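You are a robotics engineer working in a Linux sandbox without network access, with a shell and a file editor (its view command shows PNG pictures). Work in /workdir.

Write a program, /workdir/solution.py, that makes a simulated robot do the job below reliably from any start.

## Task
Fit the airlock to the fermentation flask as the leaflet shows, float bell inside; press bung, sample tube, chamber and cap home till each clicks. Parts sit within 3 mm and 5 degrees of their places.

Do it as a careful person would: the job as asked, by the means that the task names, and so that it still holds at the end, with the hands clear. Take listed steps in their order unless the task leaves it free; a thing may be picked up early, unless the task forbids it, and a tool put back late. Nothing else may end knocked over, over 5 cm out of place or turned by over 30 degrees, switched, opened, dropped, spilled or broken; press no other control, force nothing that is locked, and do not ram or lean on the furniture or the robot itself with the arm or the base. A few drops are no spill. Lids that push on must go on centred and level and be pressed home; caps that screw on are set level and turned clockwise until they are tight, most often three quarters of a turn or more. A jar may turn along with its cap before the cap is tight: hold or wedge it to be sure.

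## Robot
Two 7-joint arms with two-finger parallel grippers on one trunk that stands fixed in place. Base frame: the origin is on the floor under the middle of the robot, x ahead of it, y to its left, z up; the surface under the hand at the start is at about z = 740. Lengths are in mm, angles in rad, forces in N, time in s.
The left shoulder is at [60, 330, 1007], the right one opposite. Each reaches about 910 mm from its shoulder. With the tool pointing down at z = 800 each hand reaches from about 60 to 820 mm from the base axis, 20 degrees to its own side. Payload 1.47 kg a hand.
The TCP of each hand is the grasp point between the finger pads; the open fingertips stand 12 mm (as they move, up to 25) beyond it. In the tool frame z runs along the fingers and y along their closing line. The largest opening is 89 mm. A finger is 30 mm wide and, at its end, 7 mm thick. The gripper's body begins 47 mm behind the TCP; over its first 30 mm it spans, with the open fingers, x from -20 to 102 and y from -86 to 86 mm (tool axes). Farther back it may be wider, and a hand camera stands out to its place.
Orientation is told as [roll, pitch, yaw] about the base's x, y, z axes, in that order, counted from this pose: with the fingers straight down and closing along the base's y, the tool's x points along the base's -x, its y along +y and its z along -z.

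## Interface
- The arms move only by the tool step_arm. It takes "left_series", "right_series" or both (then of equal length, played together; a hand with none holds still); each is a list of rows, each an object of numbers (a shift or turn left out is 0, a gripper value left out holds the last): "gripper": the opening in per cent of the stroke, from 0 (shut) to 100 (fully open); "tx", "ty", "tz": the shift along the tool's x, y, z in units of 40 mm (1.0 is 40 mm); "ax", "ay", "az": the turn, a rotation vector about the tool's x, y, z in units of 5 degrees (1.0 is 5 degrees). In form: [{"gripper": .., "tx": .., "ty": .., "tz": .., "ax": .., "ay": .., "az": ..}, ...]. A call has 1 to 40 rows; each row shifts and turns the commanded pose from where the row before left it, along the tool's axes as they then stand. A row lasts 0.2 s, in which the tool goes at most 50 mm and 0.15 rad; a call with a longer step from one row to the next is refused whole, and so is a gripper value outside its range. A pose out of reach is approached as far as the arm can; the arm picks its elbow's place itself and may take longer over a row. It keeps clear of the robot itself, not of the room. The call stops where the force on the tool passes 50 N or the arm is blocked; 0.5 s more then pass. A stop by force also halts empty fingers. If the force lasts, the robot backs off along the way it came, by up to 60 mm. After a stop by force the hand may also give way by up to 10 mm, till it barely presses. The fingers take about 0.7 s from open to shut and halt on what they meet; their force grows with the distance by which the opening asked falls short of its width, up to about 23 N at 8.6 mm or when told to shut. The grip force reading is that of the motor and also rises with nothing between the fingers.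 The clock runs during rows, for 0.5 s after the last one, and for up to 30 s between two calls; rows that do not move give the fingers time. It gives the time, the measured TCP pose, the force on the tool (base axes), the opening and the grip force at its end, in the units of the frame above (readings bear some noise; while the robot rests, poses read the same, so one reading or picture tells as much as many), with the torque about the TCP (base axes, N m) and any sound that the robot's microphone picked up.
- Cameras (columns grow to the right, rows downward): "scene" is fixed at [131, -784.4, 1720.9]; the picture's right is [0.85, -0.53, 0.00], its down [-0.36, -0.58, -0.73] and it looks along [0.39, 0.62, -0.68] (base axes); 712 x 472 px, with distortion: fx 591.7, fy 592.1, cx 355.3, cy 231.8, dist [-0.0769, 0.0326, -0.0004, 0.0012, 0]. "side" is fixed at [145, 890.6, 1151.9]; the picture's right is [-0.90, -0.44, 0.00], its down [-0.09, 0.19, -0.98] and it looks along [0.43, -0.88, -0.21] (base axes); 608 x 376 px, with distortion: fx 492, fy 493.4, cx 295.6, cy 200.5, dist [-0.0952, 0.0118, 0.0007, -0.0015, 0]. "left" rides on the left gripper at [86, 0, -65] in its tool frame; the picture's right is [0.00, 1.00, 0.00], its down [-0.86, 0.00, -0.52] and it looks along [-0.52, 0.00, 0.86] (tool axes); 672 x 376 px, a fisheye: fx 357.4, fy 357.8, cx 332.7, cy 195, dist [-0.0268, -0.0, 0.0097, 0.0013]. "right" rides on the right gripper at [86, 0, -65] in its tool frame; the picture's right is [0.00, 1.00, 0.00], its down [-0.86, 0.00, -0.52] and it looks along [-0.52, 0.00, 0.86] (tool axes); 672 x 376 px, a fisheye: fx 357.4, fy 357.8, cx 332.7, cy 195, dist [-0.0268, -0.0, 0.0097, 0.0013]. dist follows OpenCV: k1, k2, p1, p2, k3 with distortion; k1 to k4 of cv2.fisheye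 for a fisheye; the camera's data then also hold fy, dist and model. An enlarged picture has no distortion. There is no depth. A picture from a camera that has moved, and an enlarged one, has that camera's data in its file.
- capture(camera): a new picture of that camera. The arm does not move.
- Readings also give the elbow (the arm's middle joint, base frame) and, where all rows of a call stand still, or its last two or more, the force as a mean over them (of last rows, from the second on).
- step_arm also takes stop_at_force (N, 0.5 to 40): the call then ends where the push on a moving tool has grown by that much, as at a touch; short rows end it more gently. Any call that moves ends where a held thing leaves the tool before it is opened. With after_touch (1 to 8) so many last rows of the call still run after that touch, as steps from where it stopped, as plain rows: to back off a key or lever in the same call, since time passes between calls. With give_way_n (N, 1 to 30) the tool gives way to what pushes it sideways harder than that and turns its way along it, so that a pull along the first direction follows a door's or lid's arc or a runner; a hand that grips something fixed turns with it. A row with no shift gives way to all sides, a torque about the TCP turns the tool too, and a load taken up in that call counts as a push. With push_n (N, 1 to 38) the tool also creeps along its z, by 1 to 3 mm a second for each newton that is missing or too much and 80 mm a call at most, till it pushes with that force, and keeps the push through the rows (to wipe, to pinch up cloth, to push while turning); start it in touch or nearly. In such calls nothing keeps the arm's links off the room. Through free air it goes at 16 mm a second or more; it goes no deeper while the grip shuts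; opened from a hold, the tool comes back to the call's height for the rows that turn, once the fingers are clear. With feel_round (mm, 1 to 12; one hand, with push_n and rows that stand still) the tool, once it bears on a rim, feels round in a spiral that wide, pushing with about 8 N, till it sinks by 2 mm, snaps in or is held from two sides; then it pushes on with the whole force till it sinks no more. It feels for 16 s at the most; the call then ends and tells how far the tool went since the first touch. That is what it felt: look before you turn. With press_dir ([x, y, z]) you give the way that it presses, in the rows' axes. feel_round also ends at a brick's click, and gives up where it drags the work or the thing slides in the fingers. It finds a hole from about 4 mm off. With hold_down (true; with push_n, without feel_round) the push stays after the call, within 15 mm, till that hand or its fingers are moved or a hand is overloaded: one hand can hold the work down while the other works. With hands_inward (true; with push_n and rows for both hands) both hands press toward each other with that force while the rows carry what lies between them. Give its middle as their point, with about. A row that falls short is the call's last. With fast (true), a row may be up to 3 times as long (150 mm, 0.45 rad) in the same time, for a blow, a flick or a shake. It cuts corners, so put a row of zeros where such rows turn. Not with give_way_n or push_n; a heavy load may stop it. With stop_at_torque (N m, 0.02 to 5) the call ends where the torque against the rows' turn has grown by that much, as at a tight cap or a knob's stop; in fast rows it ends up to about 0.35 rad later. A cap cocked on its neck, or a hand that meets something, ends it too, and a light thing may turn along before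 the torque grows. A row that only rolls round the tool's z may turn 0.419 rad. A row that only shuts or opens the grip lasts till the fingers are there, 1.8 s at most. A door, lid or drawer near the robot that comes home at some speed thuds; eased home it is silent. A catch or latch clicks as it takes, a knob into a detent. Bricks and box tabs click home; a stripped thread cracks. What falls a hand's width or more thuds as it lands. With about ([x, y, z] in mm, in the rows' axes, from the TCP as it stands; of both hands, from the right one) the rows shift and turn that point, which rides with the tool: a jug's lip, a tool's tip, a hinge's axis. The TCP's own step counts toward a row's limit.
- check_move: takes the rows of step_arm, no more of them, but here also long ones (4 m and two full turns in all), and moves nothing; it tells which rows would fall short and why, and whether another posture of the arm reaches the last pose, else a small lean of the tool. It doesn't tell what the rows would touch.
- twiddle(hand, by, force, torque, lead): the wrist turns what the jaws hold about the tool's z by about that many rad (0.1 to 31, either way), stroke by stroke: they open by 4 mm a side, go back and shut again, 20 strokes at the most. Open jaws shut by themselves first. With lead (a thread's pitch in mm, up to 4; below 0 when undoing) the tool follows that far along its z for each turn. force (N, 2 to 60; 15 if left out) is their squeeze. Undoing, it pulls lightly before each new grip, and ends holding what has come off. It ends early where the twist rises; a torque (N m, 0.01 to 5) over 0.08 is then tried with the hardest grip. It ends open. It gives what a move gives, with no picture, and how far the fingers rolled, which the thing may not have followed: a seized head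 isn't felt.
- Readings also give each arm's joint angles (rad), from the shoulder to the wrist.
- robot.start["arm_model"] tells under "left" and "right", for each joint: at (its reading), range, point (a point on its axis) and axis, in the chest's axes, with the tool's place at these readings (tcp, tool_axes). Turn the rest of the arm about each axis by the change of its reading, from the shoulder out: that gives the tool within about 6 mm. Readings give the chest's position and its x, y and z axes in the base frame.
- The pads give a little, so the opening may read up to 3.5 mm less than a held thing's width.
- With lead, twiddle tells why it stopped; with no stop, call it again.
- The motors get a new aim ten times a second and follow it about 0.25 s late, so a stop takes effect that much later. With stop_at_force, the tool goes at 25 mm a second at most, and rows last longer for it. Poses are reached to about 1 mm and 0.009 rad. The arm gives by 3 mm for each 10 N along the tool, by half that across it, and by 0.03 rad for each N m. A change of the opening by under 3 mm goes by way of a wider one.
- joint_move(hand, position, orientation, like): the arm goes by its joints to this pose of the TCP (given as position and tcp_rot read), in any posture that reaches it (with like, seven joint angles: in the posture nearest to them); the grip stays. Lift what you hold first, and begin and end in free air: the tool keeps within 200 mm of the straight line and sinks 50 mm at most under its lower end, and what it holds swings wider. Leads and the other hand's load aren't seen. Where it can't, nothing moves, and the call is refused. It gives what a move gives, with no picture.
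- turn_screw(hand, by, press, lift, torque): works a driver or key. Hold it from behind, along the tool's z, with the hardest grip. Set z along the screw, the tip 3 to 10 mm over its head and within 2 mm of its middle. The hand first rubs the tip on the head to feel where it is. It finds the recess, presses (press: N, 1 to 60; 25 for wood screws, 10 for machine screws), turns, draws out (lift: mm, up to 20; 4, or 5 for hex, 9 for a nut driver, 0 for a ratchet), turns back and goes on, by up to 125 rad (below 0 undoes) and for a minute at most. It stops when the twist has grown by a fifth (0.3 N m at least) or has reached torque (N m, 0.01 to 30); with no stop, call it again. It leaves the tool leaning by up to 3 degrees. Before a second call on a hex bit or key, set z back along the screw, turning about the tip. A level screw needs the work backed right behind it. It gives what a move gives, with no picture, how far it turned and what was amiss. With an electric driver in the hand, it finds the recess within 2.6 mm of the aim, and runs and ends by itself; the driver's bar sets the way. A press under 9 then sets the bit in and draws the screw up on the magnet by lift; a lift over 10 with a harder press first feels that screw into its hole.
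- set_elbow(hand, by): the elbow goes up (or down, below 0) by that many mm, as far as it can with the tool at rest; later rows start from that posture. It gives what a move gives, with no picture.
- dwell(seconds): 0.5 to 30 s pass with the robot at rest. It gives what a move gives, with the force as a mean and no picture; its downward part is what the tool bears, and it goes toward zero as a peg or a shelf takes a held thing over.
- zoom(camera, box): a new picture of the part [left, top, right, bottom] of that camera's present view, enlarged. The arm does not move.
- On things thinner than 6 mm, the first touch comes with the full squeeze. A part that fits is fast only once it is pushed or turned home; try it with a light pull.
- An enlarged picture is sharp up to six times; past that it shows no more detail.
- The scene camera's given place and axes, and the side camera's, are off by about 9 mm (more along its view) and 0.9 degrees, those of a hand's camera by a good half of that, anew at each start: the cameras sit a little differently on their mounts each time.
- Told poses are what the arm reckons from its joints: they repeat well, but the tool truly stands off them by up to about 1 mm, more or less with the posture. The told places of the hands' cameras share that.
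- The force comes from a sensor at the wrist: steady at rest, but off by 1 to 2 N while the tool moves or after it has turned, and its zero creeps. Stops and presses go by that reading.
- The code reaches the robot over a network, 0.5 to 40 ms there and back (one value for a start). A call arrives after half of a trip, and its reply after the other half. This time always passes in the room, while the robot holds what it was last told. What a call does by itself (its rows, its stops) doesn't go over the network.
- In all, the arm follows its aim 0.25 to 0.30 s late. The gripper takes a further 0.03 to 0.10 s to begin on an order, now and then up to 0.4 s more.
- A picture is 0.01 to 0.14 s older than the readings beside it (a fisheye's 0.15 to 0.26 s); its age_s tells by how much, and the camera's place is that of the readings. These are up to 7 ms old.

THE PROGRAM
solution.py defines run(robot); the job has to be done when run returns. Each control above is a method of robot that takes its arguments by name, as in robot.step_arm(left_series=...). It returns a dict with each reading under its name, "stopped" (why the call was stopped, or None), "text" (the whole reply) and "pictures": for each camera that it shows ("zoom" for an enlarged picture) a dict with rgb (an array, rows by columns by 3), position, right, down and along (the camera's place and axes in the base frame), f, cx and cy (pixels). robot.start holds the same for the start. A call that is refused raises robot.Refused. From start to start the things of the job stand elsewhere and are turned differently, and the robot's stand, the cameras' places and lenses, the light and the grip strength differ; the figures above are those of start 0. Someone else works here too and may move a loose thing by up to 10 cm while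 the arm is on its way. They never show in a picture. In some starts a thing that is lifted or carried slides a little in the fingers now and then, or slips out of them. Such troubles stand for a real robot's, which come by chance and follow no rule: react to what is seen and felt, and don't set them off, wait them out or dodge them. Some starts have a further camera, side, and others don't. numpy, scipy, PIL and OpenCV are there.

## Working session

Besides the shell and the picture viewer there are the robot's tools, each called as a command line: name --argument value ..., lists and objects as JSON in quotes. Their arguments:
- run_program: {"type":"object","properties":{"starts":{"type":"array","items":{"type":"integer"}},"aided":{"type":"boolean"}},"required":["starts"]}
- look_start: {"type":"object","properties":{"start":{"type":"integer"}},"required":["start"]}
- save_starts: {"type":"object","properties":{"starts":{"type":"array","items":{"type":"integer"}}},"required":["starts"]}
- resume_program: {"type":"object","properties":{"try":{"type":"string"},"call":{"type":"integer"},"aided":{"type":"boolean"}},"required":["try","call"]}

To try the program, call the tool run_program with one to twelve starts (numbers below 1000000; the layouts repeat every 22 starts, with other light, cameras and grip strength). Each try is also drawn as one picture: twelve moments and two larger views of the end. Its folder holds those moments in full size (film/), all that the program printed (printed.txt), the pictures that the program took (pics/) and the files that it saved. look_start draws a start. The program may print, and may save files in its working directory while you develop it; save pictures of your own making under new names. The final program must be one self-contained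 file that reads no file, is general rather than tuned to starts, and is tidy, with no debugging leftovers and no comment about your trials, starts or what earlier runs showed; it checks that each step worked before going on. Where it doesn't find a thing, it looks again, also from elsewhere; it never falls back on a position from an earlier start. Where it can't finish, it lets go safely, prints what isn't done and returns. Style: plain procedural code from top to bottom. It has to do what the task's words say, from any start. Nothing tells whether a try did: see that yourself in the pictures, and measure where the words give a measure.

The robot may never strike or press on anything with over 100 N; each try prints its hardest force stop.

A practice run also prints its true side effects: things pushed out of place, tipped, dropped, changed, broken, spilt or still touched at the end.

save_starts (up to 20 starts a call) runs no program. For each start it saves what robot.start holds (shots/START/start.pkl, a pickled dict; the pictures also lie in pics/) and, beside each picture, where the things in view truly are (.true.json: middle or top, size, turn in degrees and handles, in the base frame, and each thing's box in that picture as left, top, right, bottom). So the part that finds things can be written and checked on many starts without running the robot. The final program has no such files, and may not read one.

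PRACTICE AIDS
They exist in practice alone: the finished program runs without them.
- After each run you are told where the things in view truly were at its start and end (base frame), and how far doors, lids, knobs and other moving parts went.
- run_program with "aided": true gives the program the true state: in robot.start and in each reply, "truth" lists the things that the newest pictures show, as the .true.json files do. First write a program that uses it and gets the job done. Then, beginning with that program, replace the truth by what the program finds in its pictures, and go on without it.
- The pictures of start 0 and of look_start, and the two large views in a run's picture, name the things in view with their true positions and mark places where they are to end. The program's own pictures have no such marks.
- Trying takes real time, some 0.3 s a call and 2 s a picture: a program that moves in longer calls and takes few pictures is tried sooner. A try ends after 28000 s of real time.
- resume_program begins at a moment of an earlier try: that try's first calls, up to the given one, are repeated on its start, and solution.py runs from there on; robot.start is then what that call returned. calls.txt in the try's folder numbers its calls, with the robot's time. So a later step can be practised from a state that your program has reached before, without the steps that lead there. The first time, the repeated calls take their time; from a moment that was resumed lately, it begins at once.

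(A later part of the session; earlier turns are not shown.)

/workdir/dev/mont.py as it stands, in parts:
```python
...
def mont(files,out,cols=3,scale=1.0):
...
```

```bash
cd /workdir; cat > dev/col.py <<'E'
import cv2,numpy as np,pickle,glob,sys
sys.path.insert(0,'dev'); from mont import mont
np.set_printoptions(precision=2,suppress=True,linewidth=160)
ims=[]
for d in sorted(glob.glob('runs/010_*')):
    for n,p,s,t in pickle.load(open(d+'/log.pkl','rb')):
        if n.endswith('_s1'):
            im=cv2.GaussianBlur(p['rgb'].astype(np.float32),(0,0),1)
            blue=im[...,2]>im[...,0]*1.12+2
            med=np.median(im[blue&(im[...,2]>50)],0)
            w=im*np.array([95,118,140])/med/255
            hsv=cv2.cvtColor(w.astype(np.float32),cv2.COLOR_RGB2HSV); H,S,V=hsv.transpose(2,0,1)
            H=(H+60)%360-60
            out=np.zeros(im.shape,np.uint8)
            out[(H>185)&(H<245)&(S>.18)&(V>.2)]=(120,60,0)
            out[(S<.18)&(V>.55)]=(255,255,255)
            c=(S>.42)&(V>.22)
            out[c&(H>-20)&(H<9)]=(0,0,255); out[c&(H>=9)&(H<33)]=(0,128,255); out[c&(H>=33)&(H<70)]=(0,255,255); out[c&(H>=100)&(H<165)]=(0,255,0)
            hh=H[c&(H<70)]
            print(d[9:],n,med,(med/med[1]),np.histogram(hh,np.arange(-12,64,4))[0])
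            ims.append(out)
mont(ims,'dev/m.png',4,.7)
E
python3 dev/col.py
```

```text
start0 left_s1 [ 83.19  95.09 103.39] [0.87 1.   1.09] [  13   55  159 1143  388   53  219 1770   46    1    2    5   16   68   15  204  248   17]
start0 right_s1 [ 83.68  96.94 105.25] [0.86 1.   1.09] [   0   22   77 1145  119   14  277 3912   76    1    0    2    2   29   12   50  259    5]
start1 left_s1 [75.3  87.06 99.32] [0.86 1.   1.14] [  14   36   95  675   75   10  615 4753   25    9    0    0   16   48    1    9  245    5]
start1 right_s1 [ 78.77  96.99 118.14] [0.81 1.   1.22] [   7   44  102  921   26    4  639 1637    1    0    0    0    0    0    0    0  137   14]
start10 left_s1 [ 77.7   95.61 110.65] [0.81 1.   1.16] [  11   52  133  736   76    2  382 1874   32    1    0    0    4   72    6   99  132   21]
start10 right_s1 [ 90.04 101.74 115.63] [0.88 1.   1.14] [   1   56  101 1094   55    3  726 2491    0    0    0    0    0    3    5   21  252    4]
start13 left_s1 [ 82.29  96.42 113.87] [0.85 1.   1.18] [  12   55  164 1197   96   18  677 3356    9    1    3    3   12   72   17   27  203    7]
start13 right_s1 [ 79.87  91.87 105.23] [0.87 1.   1.15] [   0    0    0  271   62   10  622 2037    1    0    1    0    0    0    0   59  131    1]
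start2 left_s1 [ 83.4  107.59 128.58] [0.78 1.   1.2 ] [  18   81  195 1036  172   11  451  630    3    1    1    1    4   71   17  178  230    0]
start2 right_s1 [69.73 81.96 94.49] [0.85 1.   1.15] [   4   44  100 1254  104   15  633 1668    9    2    1    0    2    6    7  135  146   15]
start3 left_s1 [ 65.46  89.32 108.76] [0.73 1.   1.22] [  23   62  161 1070   21    7 1452 2643    7    0    0    4   14   31   12   99  160    5]
start3 right_s1 [68.8  77.63 85.96] [0.89 1.   1.11] [   4   34   73  555  111   14  340 1308    0    0    0    0    0    0    0   12  141    4]
start4 left_s1 [ 82.82  96.58 109.89] [0.86 1.   1.14] [   3   22   96 1275   74   13  337 3960   10    5    3    3    7   45   18  155  202   51]
start4 right_s1 [112.45 120.35 131.58] [0.93 1.   1.09] [   0   21   73  848  111   11  219 1370    4    0    0    0    0    0    0    2  135    8]
start7 left_s1 [74.59 87.99 98.63] [0.85 1.   1.12] [  12   58  139 1045  308   19  191 2468   21    1    1    3    7   92   14  173  163   21]
start7 right_s1 [ 84.48  95.09 108.41] [0.89 1.   1.14] [   0    0    0  429   68    5  486 3583    8    0    0    0    2    5    5  115  244    2]
start8 left_s1 [ 75.94  94.36 111.71] [0.8  1.   1.18] [  10   37  146 1089   26    3  526 3052    2   10    0    2    7   65   18   90  221   25]
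start8 right_s1 [ 74.22  93.36 111.03] [0.8  1.   1.19] [   5   24  104  986   43   11  676 1680    2    0    1    0    0    1    8    2    0    0]
start9 left_s1 [71.03 83.04 90.31] [0.86 1.   1.09] [   5   64  138 1245  316   22  190 2833   77    7    4    4    7   79   23  198  228   12]
start9 right_s1 [69.21 79.85 85.35] [0.87 1.   1.07] [   8   25   70  757  234   32  583 3377  172    1    3    0    0    3    7   49  153   14]
```

View /workdir/dev/m.png

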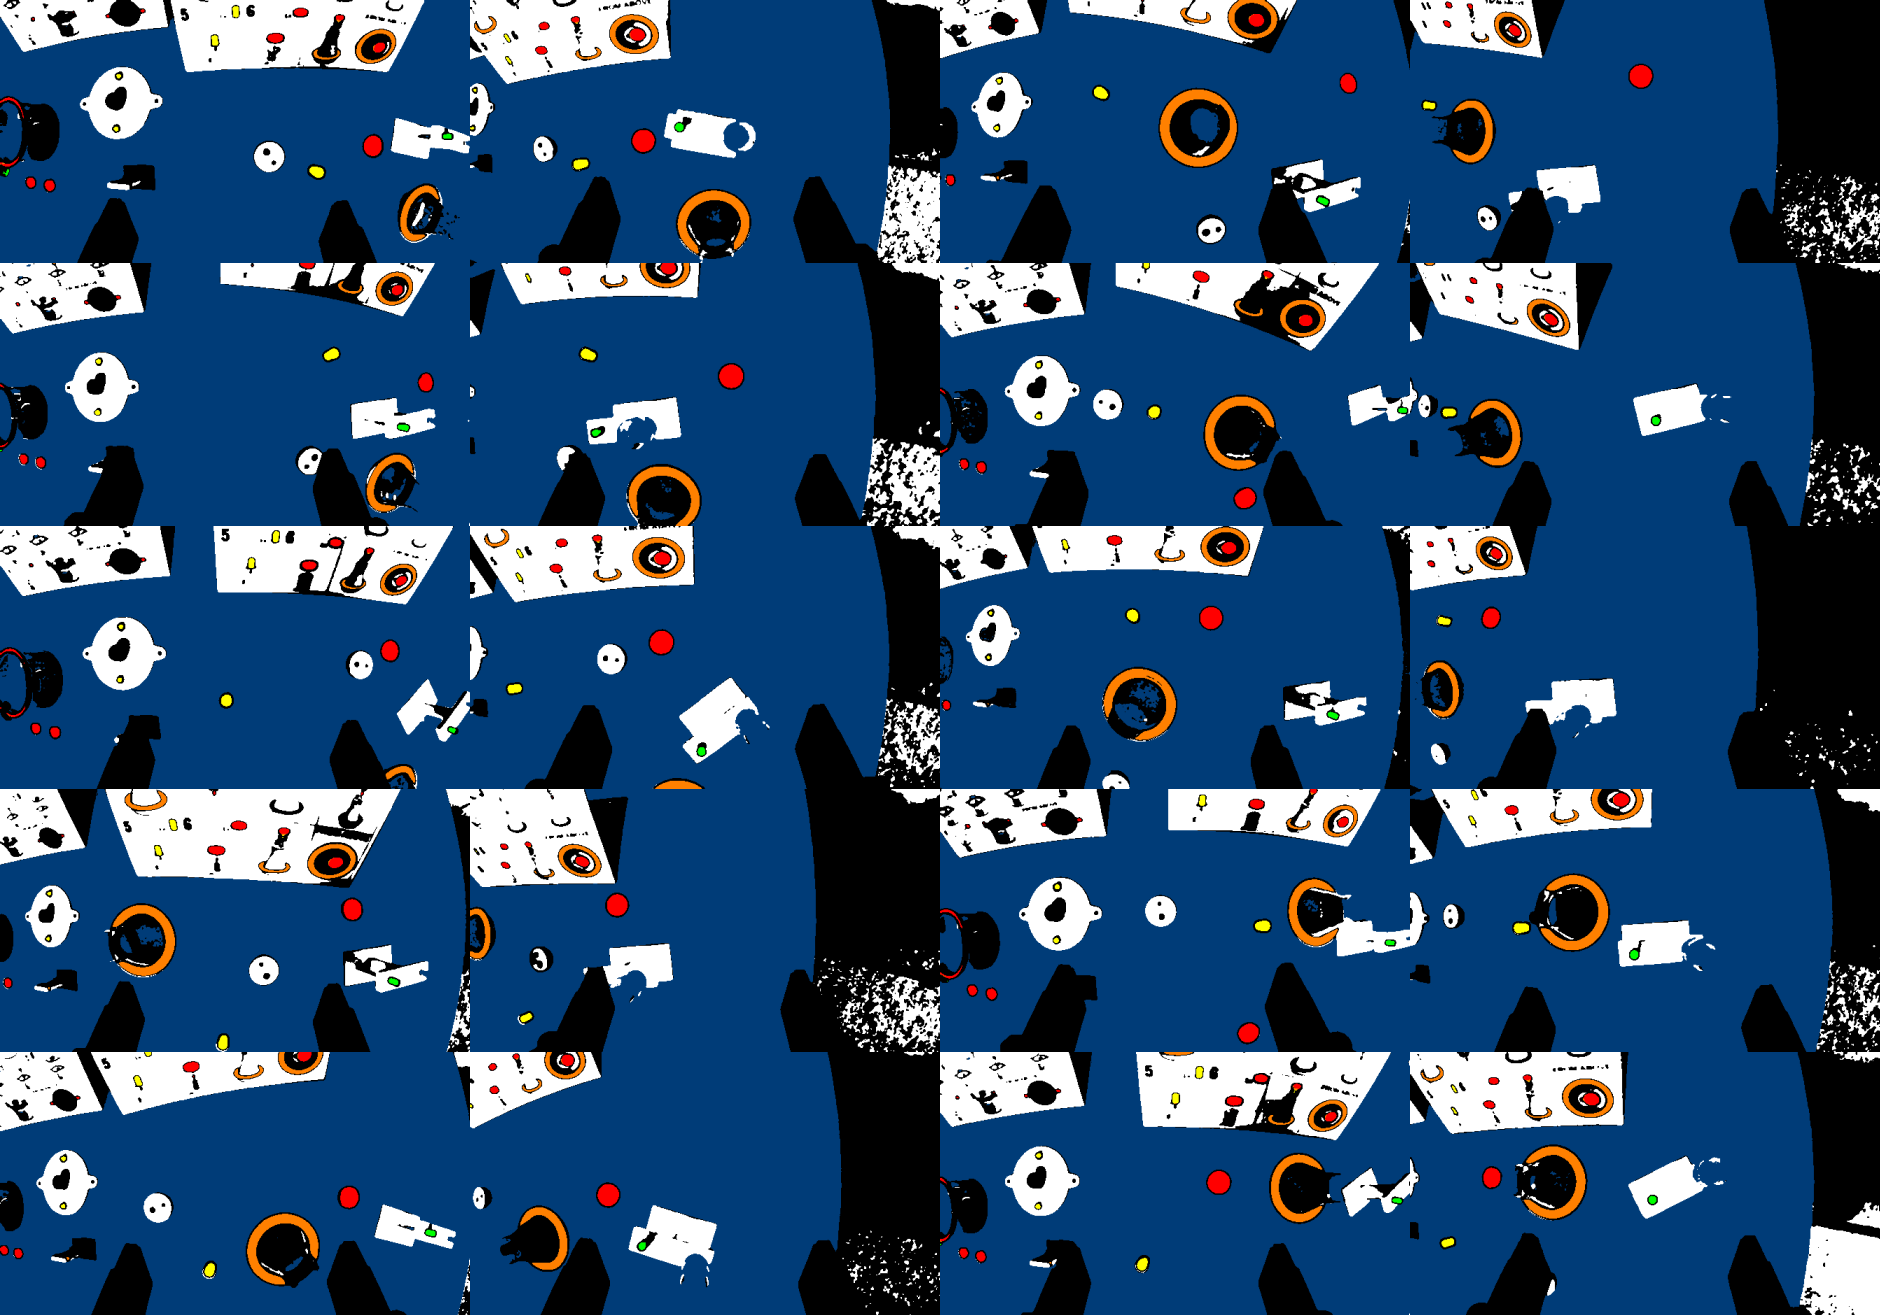

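```bash
cd /workdir && ls && ls dev src runs | head -100 && cat src/b_core.py && nproc && free -g
```

```text
dev
pics
runs
shots
solution.py
src
start0
dev:
ba.pkl
ba.py
col.py
e1.py
fd.pkl
fing.py
fing2.py
lib0.py
m.png
m2.png
mont.py
summ.py
t.py

runs:
003_start3
004_start4
005_start4
006_start4
007_start14
008_start14
009_start14
010_start0
010_start1
010_start10
010_start13
010_start2
010_start3
010_start4
010_start7
010_start8
010_start9

src:
b_core.py


# ---------------------------------------------------------------- geometry

def unit(v):
    return v / (np.linalg.norm(v, axis=-1, keepdims=True) + 1e-12)


def turn(rotvec):
    return cv2.Rodrigues(np.asarray(rotvec, float))[0]


def rotvec(R):
    return Rotation.from_matrix(R).as_rotvec()


def heading(degrees):
    return np.array([np.cos(np.radians(degrees)), np.sin(np.radians(degrees)), 0.0])


def bearing(v):
    return np.degrees(np.arctan2(v[1], v[0]))


def angle(a, b):
    return np.degrees(np.arccos(np.clip(unit(a) @ unit(b), -1, 1)))


def wrap(degrees):
    return (degrees + 180) % 360 - 180


def swing(a, b):
    """The least rotation that takes direction a to direction b."""
    axis = np.cross(a, b)
    if np.linalg.norm(axis) < 1e-6:
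        axis = np.cross(a, [0.6, 0.8, 0.01])
    return turn(unit(axis) * np.radians(angle(a, b)))


def tool_axes(azimuth, tilt):
    """Fingers down and leaning out by tilt toward azimuth, camera on the far side."""
    out, c, s = heading(azimuth), np.cos(np.radians(tilt)), np.sin(np.radians(tilt))
    x, z = c * out + s * UP, s * out - c * UP
    return np.column_stack([x, np.cross(z, x), z])


def project(view, points):
    X = (points - view["eye"]) @ view["axes"]
    depth = np.maximum(X[..., 2], 1.0)
    scale = 1 / depth
    if view["dist"] is not None:
        r = np.hypot(X[..., 0], X[..., 1]) + 1e-9
        t = np.arctan2(r, X[..., 2])
        scale = t * np.polyval([*view["dist"][::-1], 1], np.minimum(t, 1.4) ** 2) / r
    return X[..., :2] * scale[..., None] * view["focal"] + view["centre"]


def sight(view, uv):
    """Unit directions of the rays through these pixels."""
    xy = (np.asarray(uv, float) - view["centre"]) / view["focal"]
    if view["dist"] is not None:
        r = np.linalg.norm(xy, axis=-1, keepdims=True) + 1e-9
        t = r
        for _ in range(4):
            t = r / np.polyval([*view["dist"][::-1], 1], t ** 2)
        xy = xy * np.tan(t) / r
    return unit(np.concatenate([xy, np.ones_like(xy[..., :1])], -1)) @ view["axes"].T


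def at_height(view, uv, z):
    ray = sight(view, uv)
    return view["eye"] + ray * (z - view["eye"][2]) / np.minimum(ray[..., 2:], -0.05)


def in_picture(view, uv, margin=2):
    h, w = view["rgb"].shape[:2]
    return ((uv[..., 0] > margin) & (uv[..., 0] < w - 1 - margin)
            & (uv[..., 1] > margin) & (uv[..., 1] < h - 1 - margin))


def sample(image, uv):
    uv = uv.astype(np.float32)
    flat = uv.reshape(-1, uv.shape[-2], 2)
    return cv2.remap(image, flat, None, cv2.INTER_LINEAR).reshape(uv.shape[:-1] + image.shape[2:])


# ------------------------------------------------------------ edge fitting

def edge_strength(view, uv, normal, blur):
    """Contrast across the expected edges, less the contrast along them."""
    if blur not in view:
        image = cv2.GaussianBlur(np.log(view["rgb"].astype(np.float32) + 25), (0, 0), blur)
        view[blur] = [cv2.Sobel(image, -1, *d, scale=blur / 8) for d in ((1, 0), (0, 1))]
    gx, gy = (sample(g, uv) for g in view[blur])
    nx, ny = normal[..., :1], normal[..., 1:]
    across = np.linalg.norm(gx * nx + gy * ny, axis=-1)
    along = np.linalg.norm(gx * ny - gy * nx, axis=-1)
    return np.maximum(across - along, 0) * in_picture(view, uv)


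def edges_in(view, points, tangents, R, p):
    uv = project(view, points @ R.T + p)
    along = unit(project(view, (points + 0.1 * tangents) @ R.T + p) - uv)
    return uv, along[:, ::-1] * [1, -1]


def edge_score(view, edges, R, p, blur, shifts=np.zeros((1, 3))):
    """How well (0 to 1) the picture bears out these edges, for each shift of the pose."""
    points, tangents = edges
    if len(points) < 8:
        return np.zeros(len(shifts))
    normal = edges_in(view, points, tangents, R, p)[1]
    strength = edge_strength(view, project(view, points @ R.T + p + shifts[:, None]), normal, blur)
    return (strength / (strength + FAINT_EDGE)).mean(axis=1)


def refine(views, outline, R, p, freedom, reaches=(10, 6, 4, 2.5, 2.5)):
    """Pull a body's pose onto the edges in the views.

    outline(view, R, p) gives edge points and their tangents in the body's frame. Each row
    of freedom is a twist (shift, turn) that the pose may make, as large as its uncertainty.
    Returns the pose and the share of the outline that lies on an edge.
    """
    moved, share = np.zeros(len(freedom)), 0.0
    for reach in reaches:
        offsets = np.arange(-2 * reach, 2 * reach + 0.1, 0.5)
        slopes, misses, weights = [], [], []
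        for view in views:
            points, tangents = outline(view, R, p)
            if len(points) < 8:
                continue
            uv, normal = edges_in(view, points, tangents, R, p)
            strength = edge_strength(view, uv[:, None] + offsets[:, None] * normal[:, None],
                                     normal[:, None], 1.3)
            mid = strength[:, 1:-1]
            peaks = np.sqrt(mid) * (mid >= strength[:, :-2]) * (mid > strength[:, 2:])
            k = (peaks * np.exp(-0.5 * (offsets[1:-1] / reach) ** 2)).argmax(axis=1) + 1
            a, b, c = (strength[np.arange(len(k)), k + d] for d in (-1, 0, 1))
            misses.append(offsets[k] + np.clip(0.25 * (c - a) / (2 * b - a - c + 1e-9), -0.5, 0.5))
            weights.append(b / (b + FAINT_EDGE))
            arm = points @ R.T
            nudged = p + arm + 1e-3 * (freedom[:, None, :3] + np.cross(freedom[:, None, 3:], arm))
            slopes.append(1e3 * ((project(view, nudged) - uv) * normal).sum(-1).T)
        if not slopes:
            return R, p, 0.0
        J, miss, weight = np.vstack(slopes), np.concatenate(misses), np.concatenate(weights)
        step = np.zeros(len(freedom))
        for width in (1, 0.5, 0.3, 0.3):
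            w = weight / (1 + ((miss - J @ step) / (width * reach)) ** 2) ** 2 / 4
            step = np.linalg.solve(J.T * w @ J + np.eye(len(step)), J.T * w @ miss - moved)
        moved += step
        R, p = turn(step @ freedom[:, 3:]) @ R, p + step @ freedom[:, :3]
        share = np.mean((np.abs(miss - J @ step) < 2) & (weight > 0.4))
    return R, p, share


def twists(shifts=(), turns=()):
    return np.array([[*s, 0, 0, 0] for s in shifts] + [[0, 0, 0, *np.radians(t)] for t in turns])


def lattice(a, b, count):
    """A square grid of shifts from -a to a and from -b to b."""
    k = np.linspace(-1, 1, count)
    return (k[:, None, None] * a + k[None, :, None] * b).reshape(-1, 3)
2
               total        used        free      shared  buff/cache   available
Mem:               3           0           3           0           0           3
Swap:              0           0           0
```

```bash
cd /workdir && cat dev/lib0.py && cat dev/e1.py && cat dev/fing2.py && cat dev/col.py && cat dev/summ.py
```

```text
import cv2, numpy as np, pickle, time
from scipy.spatial.transform import Rotation as Rot
UP=np.array([0.,0,1]); R0=np.diag([-1.,1,-1])
np.set_printoptions(precision=3,suppress=True,linewidth=160)
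S={}
def note(r):
    for k,v in r.items():
        if k.startswith(('left','right')): S[k]=v
    S['last']=r
    return r
def pose(h):
    return np.array(S[h+'_position'],float), Rot.from_euler('xyz',S[h+'_tcp_rot']).as_matrix()@R0
def axes(az,tilt):
    az,tilt=np.radians([az,tilt])
    o=np.array([np.cos(az),np.sin(az),0]); z=np.sin(tilt)*o-np.cos(tilt)*UP; x=np.cos(tilt)*o+np.sin(tilt)*UP
    return np.column_stack([x,np.cross(z,x),z])
def rows_to(p,R,p1,R1,step=40,turn=0.13,grip=None):
    w=Rot.from_matrix(R.T@R1).as_rotvec()
    n=int(max(1,np.ceil(np.linalg.norm(p1-p)/step),np.ceil(np.linalg.norm(w)/turn)))
    out=[]
    for i in range(n):
        Ri=R@Rot.from_rotvec(w*i/n).as_matrix(); t=Ri.T@(p1-p)/n/40; a=np.degrees(w/n)/5
        row=dict(zip(('tx','ty','tz','ax','ay','az'),map(float,[*t,*a])))
        if grip is not None: row['gripper']=grip
        out.append(row)
    return out
def move(robot,h,p1,R1=None,step=40,grip=None,**kw):
    p,R=pose(h)
    if R1 is None: R1=R
    rows=rows_to(p,R,np.array(p1,float),R1,step=step,grip=grip)
    for i in range(0,len(rows),40):
        r=note(robot.step_arm(**{h+'_series':rows[i:i+40]},**kw))
    p,R=pose(h)
    print('move',h,np.array(p1),'err',p-p1,np.degrees(Rot.from_matrix(R@R1.T).as_rotvec()),r['stopped'],'q',S[h+'_joint angles'],'F',S[h+'_wrist_force'],'t',r['time_s'],list(r['pictures']))
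    return r
def grip(robot,h,g):
    r=note(robot.step_arm(**{h+'_series':[{'gripper':g}]}))
    print('grip',g,S[h+'_opening'],S[h+'_gripper_force'],r['time_s'])
    return r
def proj(c,P):
    P=np.atleast_2d(P)-c['position']; X=P@np.array([c['right'],c['down'],c['along']]).T
    if c.get('model')=='fisheye':
        r=np.hypot(X[:,0],X[:,1])+1e-9; th=np.arctan2(r,X[:,2]); k=c['dist']
        s=th*(1+k[0]*th**2+k[1]*th**4+k[2]*th**6+k[3]*th**8)/r
        return np.column_stack([c['f']*s*X[:,0]+c['cx'],c['fy']*s*X[:,1]+c['cy']])
    return np.column_stack([c['f']*X[:,0]/X[:,2]+c['cx'],c.get('fy',c['f'])*X[:,1]/X[:,2]+c['cy']])
LOG=[]
def keep(name,pic):
    LOG.append((name,pic,{k:v for k,v in S.items() if k!='last'},S['last'].get('truth')))
    cv2.imwrite(name+'.png',pic['rgb'][:,:,::-1])
    pickle.dump(LOG,open('log.pkl','wb'))
def cam_now(robot,h):
    p,R=pose(h); c=dict(robot.start['pictures'][h])
    c['position']=p+R@[86,0,-65]; c['right']=R@[0,1,0]; c['down']=R@[-.8552,0,-.5183]; c['along']=R@[-.5183,0,.8552]
    return c
def zoom_at(robot,h,P,rad,name):
    c=cam_now(robot,h) if h in('left','right') else robot.start['pictures'][h]
    u,v=proj(c,np.array(P,float))[0]; s=rad*c['f']/np.linalg.norm(P-c['position'])
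    H,W=c['rgb'].shape[:2]
    r=robot.zoom(camera=h,box=[int(max(0,u-s)),int(max(0,v-s)),int(min(W,u+s)),int(min(H,v+s))])
    keep(name,r['pictures']['zoom']); return r['pictures']['zoom']
def cap(robot,h,name):
    r=robot.capture(camera=h); keep(name,r['pictures'][h]); return r['pictures'][h]
def look_from(campos,target,az=None):
    """tool pose with the camera at campos looking at target"""
    campos=np.array(campos,float); d=np.array(target,float)-campos; d/=np.linalg.norm(d)
    az=np.degrees(np.arctan2(d[1],d[0])); t=np.degrees(np.arccos(-d[2]))+31.2
    R=axes(az,t); return campos-R@[86,0,-65],R

def skew_rot(a,t):
    K=np.array([[0,-a[2],a[1]],[a[2],0,-a[0]],[-a[1],a[0],0]])
    return np.eye(3)+np.sin(t)*K+(1-np.cos(t))*K@K
ARM={}
def load_arms(start):
    c=np.array(start['chest position']); A=np.array(start['chest axes']).T
    for h,m in start['arm_model'].items():
        ax=np.array(m['axis'])@A.T
        ARM[h]=dict(at=np.array(m['at']),range=np.array(m['range']),point=np.array(m['point'])@A.T+c,axis=ax/np.linalg.norm(ax,axis=1)[:,None],tcp=A@m['tcp']+c,R=A@np.array(m['tool_axes']).T)
def fk(h,q):
    m=ARM[h]; R=np.eye(3); t=np.zeros(3); P=[];A=[]
    for i in range(7):
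        P.append(R@m['point'][i]+t); A.append(R@m['axis'][i])
        Ri=skew_rot(m['axis'][i],q[i]-m['at'][i])
        t=t+R@(m['point'][i]-Ri@m['point'][i]); R=R@Ri
    return R@m['tcp']+t,R@m['R'],np.array(P),np.array(A)
def ik(h,p,R,q0=None):
    m=ARM[h]; sg=1 if h=='right' else -1
    if q0 is None:
        d=p-m['point'][0]; q0=np.array([sg*np.arctan2(d[1],d[0]),0.3,0,1.5,0,1.0,0])
    q=np.array(q0,float)
    for it in range(100):
        pp,RR,P,A=fk(h,q)
        e=np.r_[(p-pp)/300,Rot.from_matrix(R@RR.T).as_rotvec()]
        J=np.vstack([np.cross(A,pp-P).T/300,A.T]); J[:,2]*=0.3
        dq=J.T@np.linalg.solve(J@J.T+1e-3*np.eye(6),e); dq[2]*=.3
        q=np.clip(q+dq*min(1,.4/(np.abs(dq).max()+1e-9)),m['range'][:,0]+.05,m['range'][:,1]-.05)
        if np.linalg.norm(e)<1e-3: return q
    return None
def jmove(robot,h,p,R):
    p=np.array(p,float); q=ik(h,p,R)
    kw={} if q is None else dict(like=[float(x) for x in q])
    r=note(robot.joint_move(hand=h,position=[float(x) for x in p],orientation=[float(x) for x in Rot.from_matrix(R@R0).as_euler('xyz')],**kw))
    pp,RR=pose(h)
    print('jmove',h,p,'err',pp-p,np.degrees(Rot.from_matrix(RR@R.T).as_rotvec()),r['stopped'],'like',q,'q',S[h+'_joint angles'],'t',r['time_s'])
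def short(r,h):
    L=[l for l in r['text'].split('\n') if not l.startswith(('left_','right_','chest','time_s','left joints','right joints'))]
    print('   t',r['time_s'],r[h+'_position'],'F',r[h+'_wrist_force'],'T',r[h+'_torque'],'op',r[h+'_opening'],L, [k for k in r if not k.startswith(('left_','right_','chest','time_s','text','stopped','pictures','truth'))])
def truth(robot,*names):
    r=robot.capture(camera='scene')
    for t in r['truth']:
        if t['name'].split()[-1] in names: print('   TRUE',t['name'],t['centre'],t['yaw'],t['tilt'],t['foot_top_z'])
    return {t['name'].split()[-1]:t for t in r['truth']}
def exact(robot,h,p,R,n=3,**kw):
    move(robot,h,p,R,**kw)
    for i in range(n):
        note(robot.dwell(seconds=0.5)); pp,RR=pose(h); print('   settled',pp-p)
        if np.abs(pp-p).max()<0.25: break
        move(robot,h,p,R)
AIM={}
def go(robot,h,p1,R1=None,step=40,grip=None,still=1,quiet=True,**kw):
    p,R=AIM[h]; p1=np.array(p1,float)
    if R1 is None: R1=R
    rows=rows_to(p,R,p1,R1,step=step,grip=grip)+[{}]*still
    r=note(robot.step_arm(**{h+'_series':rows},**kw))
    AIM[h]=(p1,R1)
    if r['stopped'] or 'short' in r['text']:
        pp,RR=pose(h); print('  STOP',r['stopped'])
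        if 'line' in (r['stopped'] or ''):
            d=(p1-p)/np.linalg.norm(p1-p); AIM[h]=(p+d*((pp-p)@d),R1)
        else: AIM[h]=(pp,RR)
    if not quiet or 'heard' in r: print('  go',p1,'at',pose(h)[0],'F',S[h+'_wrist_force'],r.get('heard'),S[h+'_opening'])
    return r
def jgo(robot,h,p,R):
    jmove(robot,h,p,R); AIM[h]=(np.array(p,float),R)
def fine(robot,h,pt,W,R):
    go(robot,h,W-R@pt,R,step=25)
    for i in range(5):
        p,RR=pose(h); e=W-(p+RR@pt); 
        if np.abs(e[:2]).max()<.35: break
        go(robot,h,AIM[h][0]+.7*e)
    print('  fine',i,e)
def press(robot,h,pt,depth):
    F0=np.array(S[h+'_wrist_force'])
    r=go(robot,h,AIM[h][0]-depth*UP,stop_at_force=3,still=0,step=10)
    for i in range(25):
        p,R=pose(h); F=np.array(S[h+'_wrist_force'])-F0
        print('   press',p+R@pt,F,r.get('heard'),S[h+'_opening'])
        if r.get('heard') or F[2]>30: break
        r=go(robot,h,AIM[h][0]-1.5*UP)
def run(robot):
    note(robot.start); load_arms(robot.start)
    CAM=np.array([86,0,-65.])
    for h,s in (('left',1),('right',-1)):
        R=axes(0,31)
        jgo(robot,h,np.array([480,s*400,1200])-R@CAM,R)
    for h,s in (('left',1),('right',-1)):
        R=axes(0,31)
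        for i,c in enumerate([(520,s*200,1200),(700,s*200,1200)]):
            go(robot,h,np.array(c)-R@CAM,R,still=2); cap(robot,h,f'{h}_s{i}')
        for i,b in enumerate([[80,226,230,376],[435,226,585,376]]):
            keep(f'{h}_f{i}',robot.zoom(camera=h,box=b)['pictures']['zoom'])
        for i,(c,az,t) in enumerate([((700,s*150,1150),-s*70,10),((600,s*200,1130),-s*20,50),((650,s*200,1150),s*70,15),((500,s*250,1150),s*130,0)]):
            R=axes(az,t); go(robot,h,np.array(c)-R@CAM,R,still=2); cap(robot,h,f'{h}_x{i}')
        R=axes(0,31); go(robot,h,np.array([480,s*400,1200])-R@CAM,R)
import cv2,numpy as np,pickle,sys
from scipy.spatial.transform import Rotation
from scipy.optimize import least_squares
np.set_printoptions(precision=2,suppress=True,linewidth=160)
TILT=float(sys.argv[1]);UP=np.array([0,0,1.]);FAINT_EDGE=0.012
exec(open('src/b_core.py').read())
a=np.radians(31.12); M0=np.array([[0,-np.cos(a),-np.sin(a)],[1,0,0],[0,-np.sin(a),np.cos(a)]]); C0=np.array([86.4,0,-64.7])
D=pickle.load(open('dev/fd.pkl','rb'))
E=np.array([[[15.4,51.6,-3],[15.4,51.6,6]],[[7.6,58.4,-18],[7.6,58.4,-3]],[[14.7,48.2,9.05],[14.7,50.8,9.05]],[[10,44.55,9.3],[-10,44.55,9.3]],[[-15,44.55,4],[-15,44.55,-14]]])
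MK=(np.abs(E[:,1]-E[:,0])<.01)[:,None,:]
def mk(p): return dict(rgb=p['rgb'],eye=C0,axes=M0,focal=np.array([p['f'],p['f']]),centre=np.array([p['cx'],p['cy']]),dist=None)
def pts(E,sg,n=16):
    k=np.linspace(0,1,n)[:,None,None]; e=E*[1,sg,1]
    return (e[:,0]*(1-k)+e[:,1]*k).reshape(-1,3),np.tile(unit(e[:,1]-e[:,0]),(n,1))
def calib(V,E):
    ol=lambda v,R,p:pts(E,v['side'])
    best=(0,None)
    for d in np.arange(-24,25,3.):
        sh=lattice(M0[:,0]*14,M0[:,1]*14,29)+d*M0[:,2]
        s=sum(edge_score(v,pts(E,v['side'],5),np.eye(3),np.zeros(3),5,sh) for v in V)
        if s.max()>best[0]: best=(s.max(),sh[s.argmax()])
    return refine(V,ol,np.eye(3),best[1],twists(np.eye(3)*5,np.eye(3)*1),(14,10,6,4,2.5,2.5,2.5))
def tox(R,p): return np.r_[M0.T@(R.T@(C0-p)-C0),rotvec(M0.T@R.T@M0)*1000]
VV=[]
for pics,x,d,h in D:
    V=[mk(p) for p in pics]; V[0]['side']=-1; V[1]['side']=1; VV.append(V)
for it in range(5):
    obs=[];X=[]
    for V,(pics,x,d,h) in zip(VV,D):
        R,p,sh=calib(V,E); X.append(tox(R,p))
        if it==4: print(d[9:],h,round(sh,2),tox(R,p),tox(R,p)-x)
        for v in V:
            P,T=pts(E,v['side']); uv,n=edges_in(v,P,T,R,p); o=np.arange(-8,8.01,.1)
            s=edge_strength(v,uv[:,None]+o[:,None]*n[:,None],n[:,None],1.3); w=np.maximum(s-.6*s.max(1,keepdims=True),0)+1e-9
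            obs.append((len(X)-1,v,uv+n*((w*o).sum(1)/w.sum(1))[:,None],n,s.max(1)>.05))
    X=np.array(X); BAx=np.array([d[1] for d in D]); print('diff to BA',(X-BAx).mean(0),(X-BAx).std(0),'mean',X.mean(0))
    def unpack(z):
        e=E+MK*(z[:15].reshape(5,1,3)+TILT*z[15:30].reshape(5,1,3)*np.array([-1,1])[:,None])
        return e,z[30:].reshape(-1,6)
    def res(z):
        e,Xs=unpack(z); r=[]
        for i,v,uv,n,ok in obs:
            w=dict(v); w['eye']=C0+M0@Xs[i,:3]; w['axes']=M0@turn(Xs[i,3:]/1000)
            r.append(np.tanh((((project(w,pts(e,v['side'])[0])-uv)*n).sum(1)*ok)/1.5)*1.5)
        return np.concatenate(r+[((Xs-BAx)/[1,1,1,3,3,3]).ravel()*.3,z[:15]*.1,z[15:30]*np.repeat([3,3,300,3,3],3),(e[3:,:,1].mean(1)-44.5)*300])
    o=least_squares(res,np.r_[np.zeros(30),X.ravel()],max_nfev=15); E=unpack(o.x)[0]; print('rms',np.sqrt(np.mean(o.fun[:-150]**2)))
print(repr(E))
import cv2,numpy as np,pickle,glob,sys
sys.path.insert(0,'dev'); from mont import mont
np.set_printoptions(precision=2,suppress=True,linewidth=160)
ims=[]
for d in sorted(glob.glob('runs/010_*')):
    for n,p,s,t in pickle.load(open(d+'/log.pkl','rb')):
        if n.endswith('_s1'):
            im=cv2.GaussianBlur(p['rgb'].astype(np.float32),(0,0),1)
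            blue=im[...,2]>im[...,0]*1.12+2
            med=np.median(im[blue&(im[...,2]>50)],0)
            w=im*np.array([95,118,140])/med/255
            hsv=cv2.cvtColor(w.astype(np.float32),cv2.COLOR_RGB2HSV); H,S,V=hsv.transpose(2,0,1)
            H=(H+60)%360-60
            out=np.zeros(im.shape,np.uint8)
            out[(H>185)&(H<245)&(S>.18)&(V>.2)]=(120,60,0)
            out[(S<.18)&(V>.55)]=(255,255,255)
            c=(S>.42)&(V>.22)
            out[c&(H>-20)&(H<9)]=(0,0,255); out[c&(H>=9)&(H<33)]=(0,128,255); out[c&(H>=33)&(H<70)]=(0,255,255); out[c&(H>=100)&(H<165)]=(0,255,0)
            hh=H[c&(H<70)]
            print(d[9:],n,med,(med/med[1]),np.histogram(hh,np.arange(-12,64,4))[0])
            ims.append(out)
mont(ims,'dev/m.png',4,.7)
import pickle,json,glob,sys
for i in range(40):
    try: s=pickle.load(open(f'shots/{i}/start.pkl','rb'))
    except: continue
    th={}
    for f in glob.glob(f'shots/{i}/pics/*.true.json'):
        for t in json.load(open(f))['things']: th[t['name']]=t
    print(i,list(s['pictures']),s['left_position'],s['right_position'],s['chest position'], s['pictures']['scene']['position'])
    print('    ',' | '.join(f"{n.split()[-1]} {[int(x) for x in th[n]['centre']]} {int(th[n]['yaw'])}" for n in ['fermentation flask','float bell','silicone bung','sample tube','airlock chamber','airlock cap','tube stand'] if n in th))
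    print('    ',[ (n,[int(x) for x in t['centre']]) for n,t in th.items() if n not in ['fermentation flask','float bell','silicone bung','sample tube','airlock chamber','airlock cap','tube stand']][:3], [th[n]['size'] for n in ['fermentation flask','silicone bung','sample tube','airlock chamber']])
```

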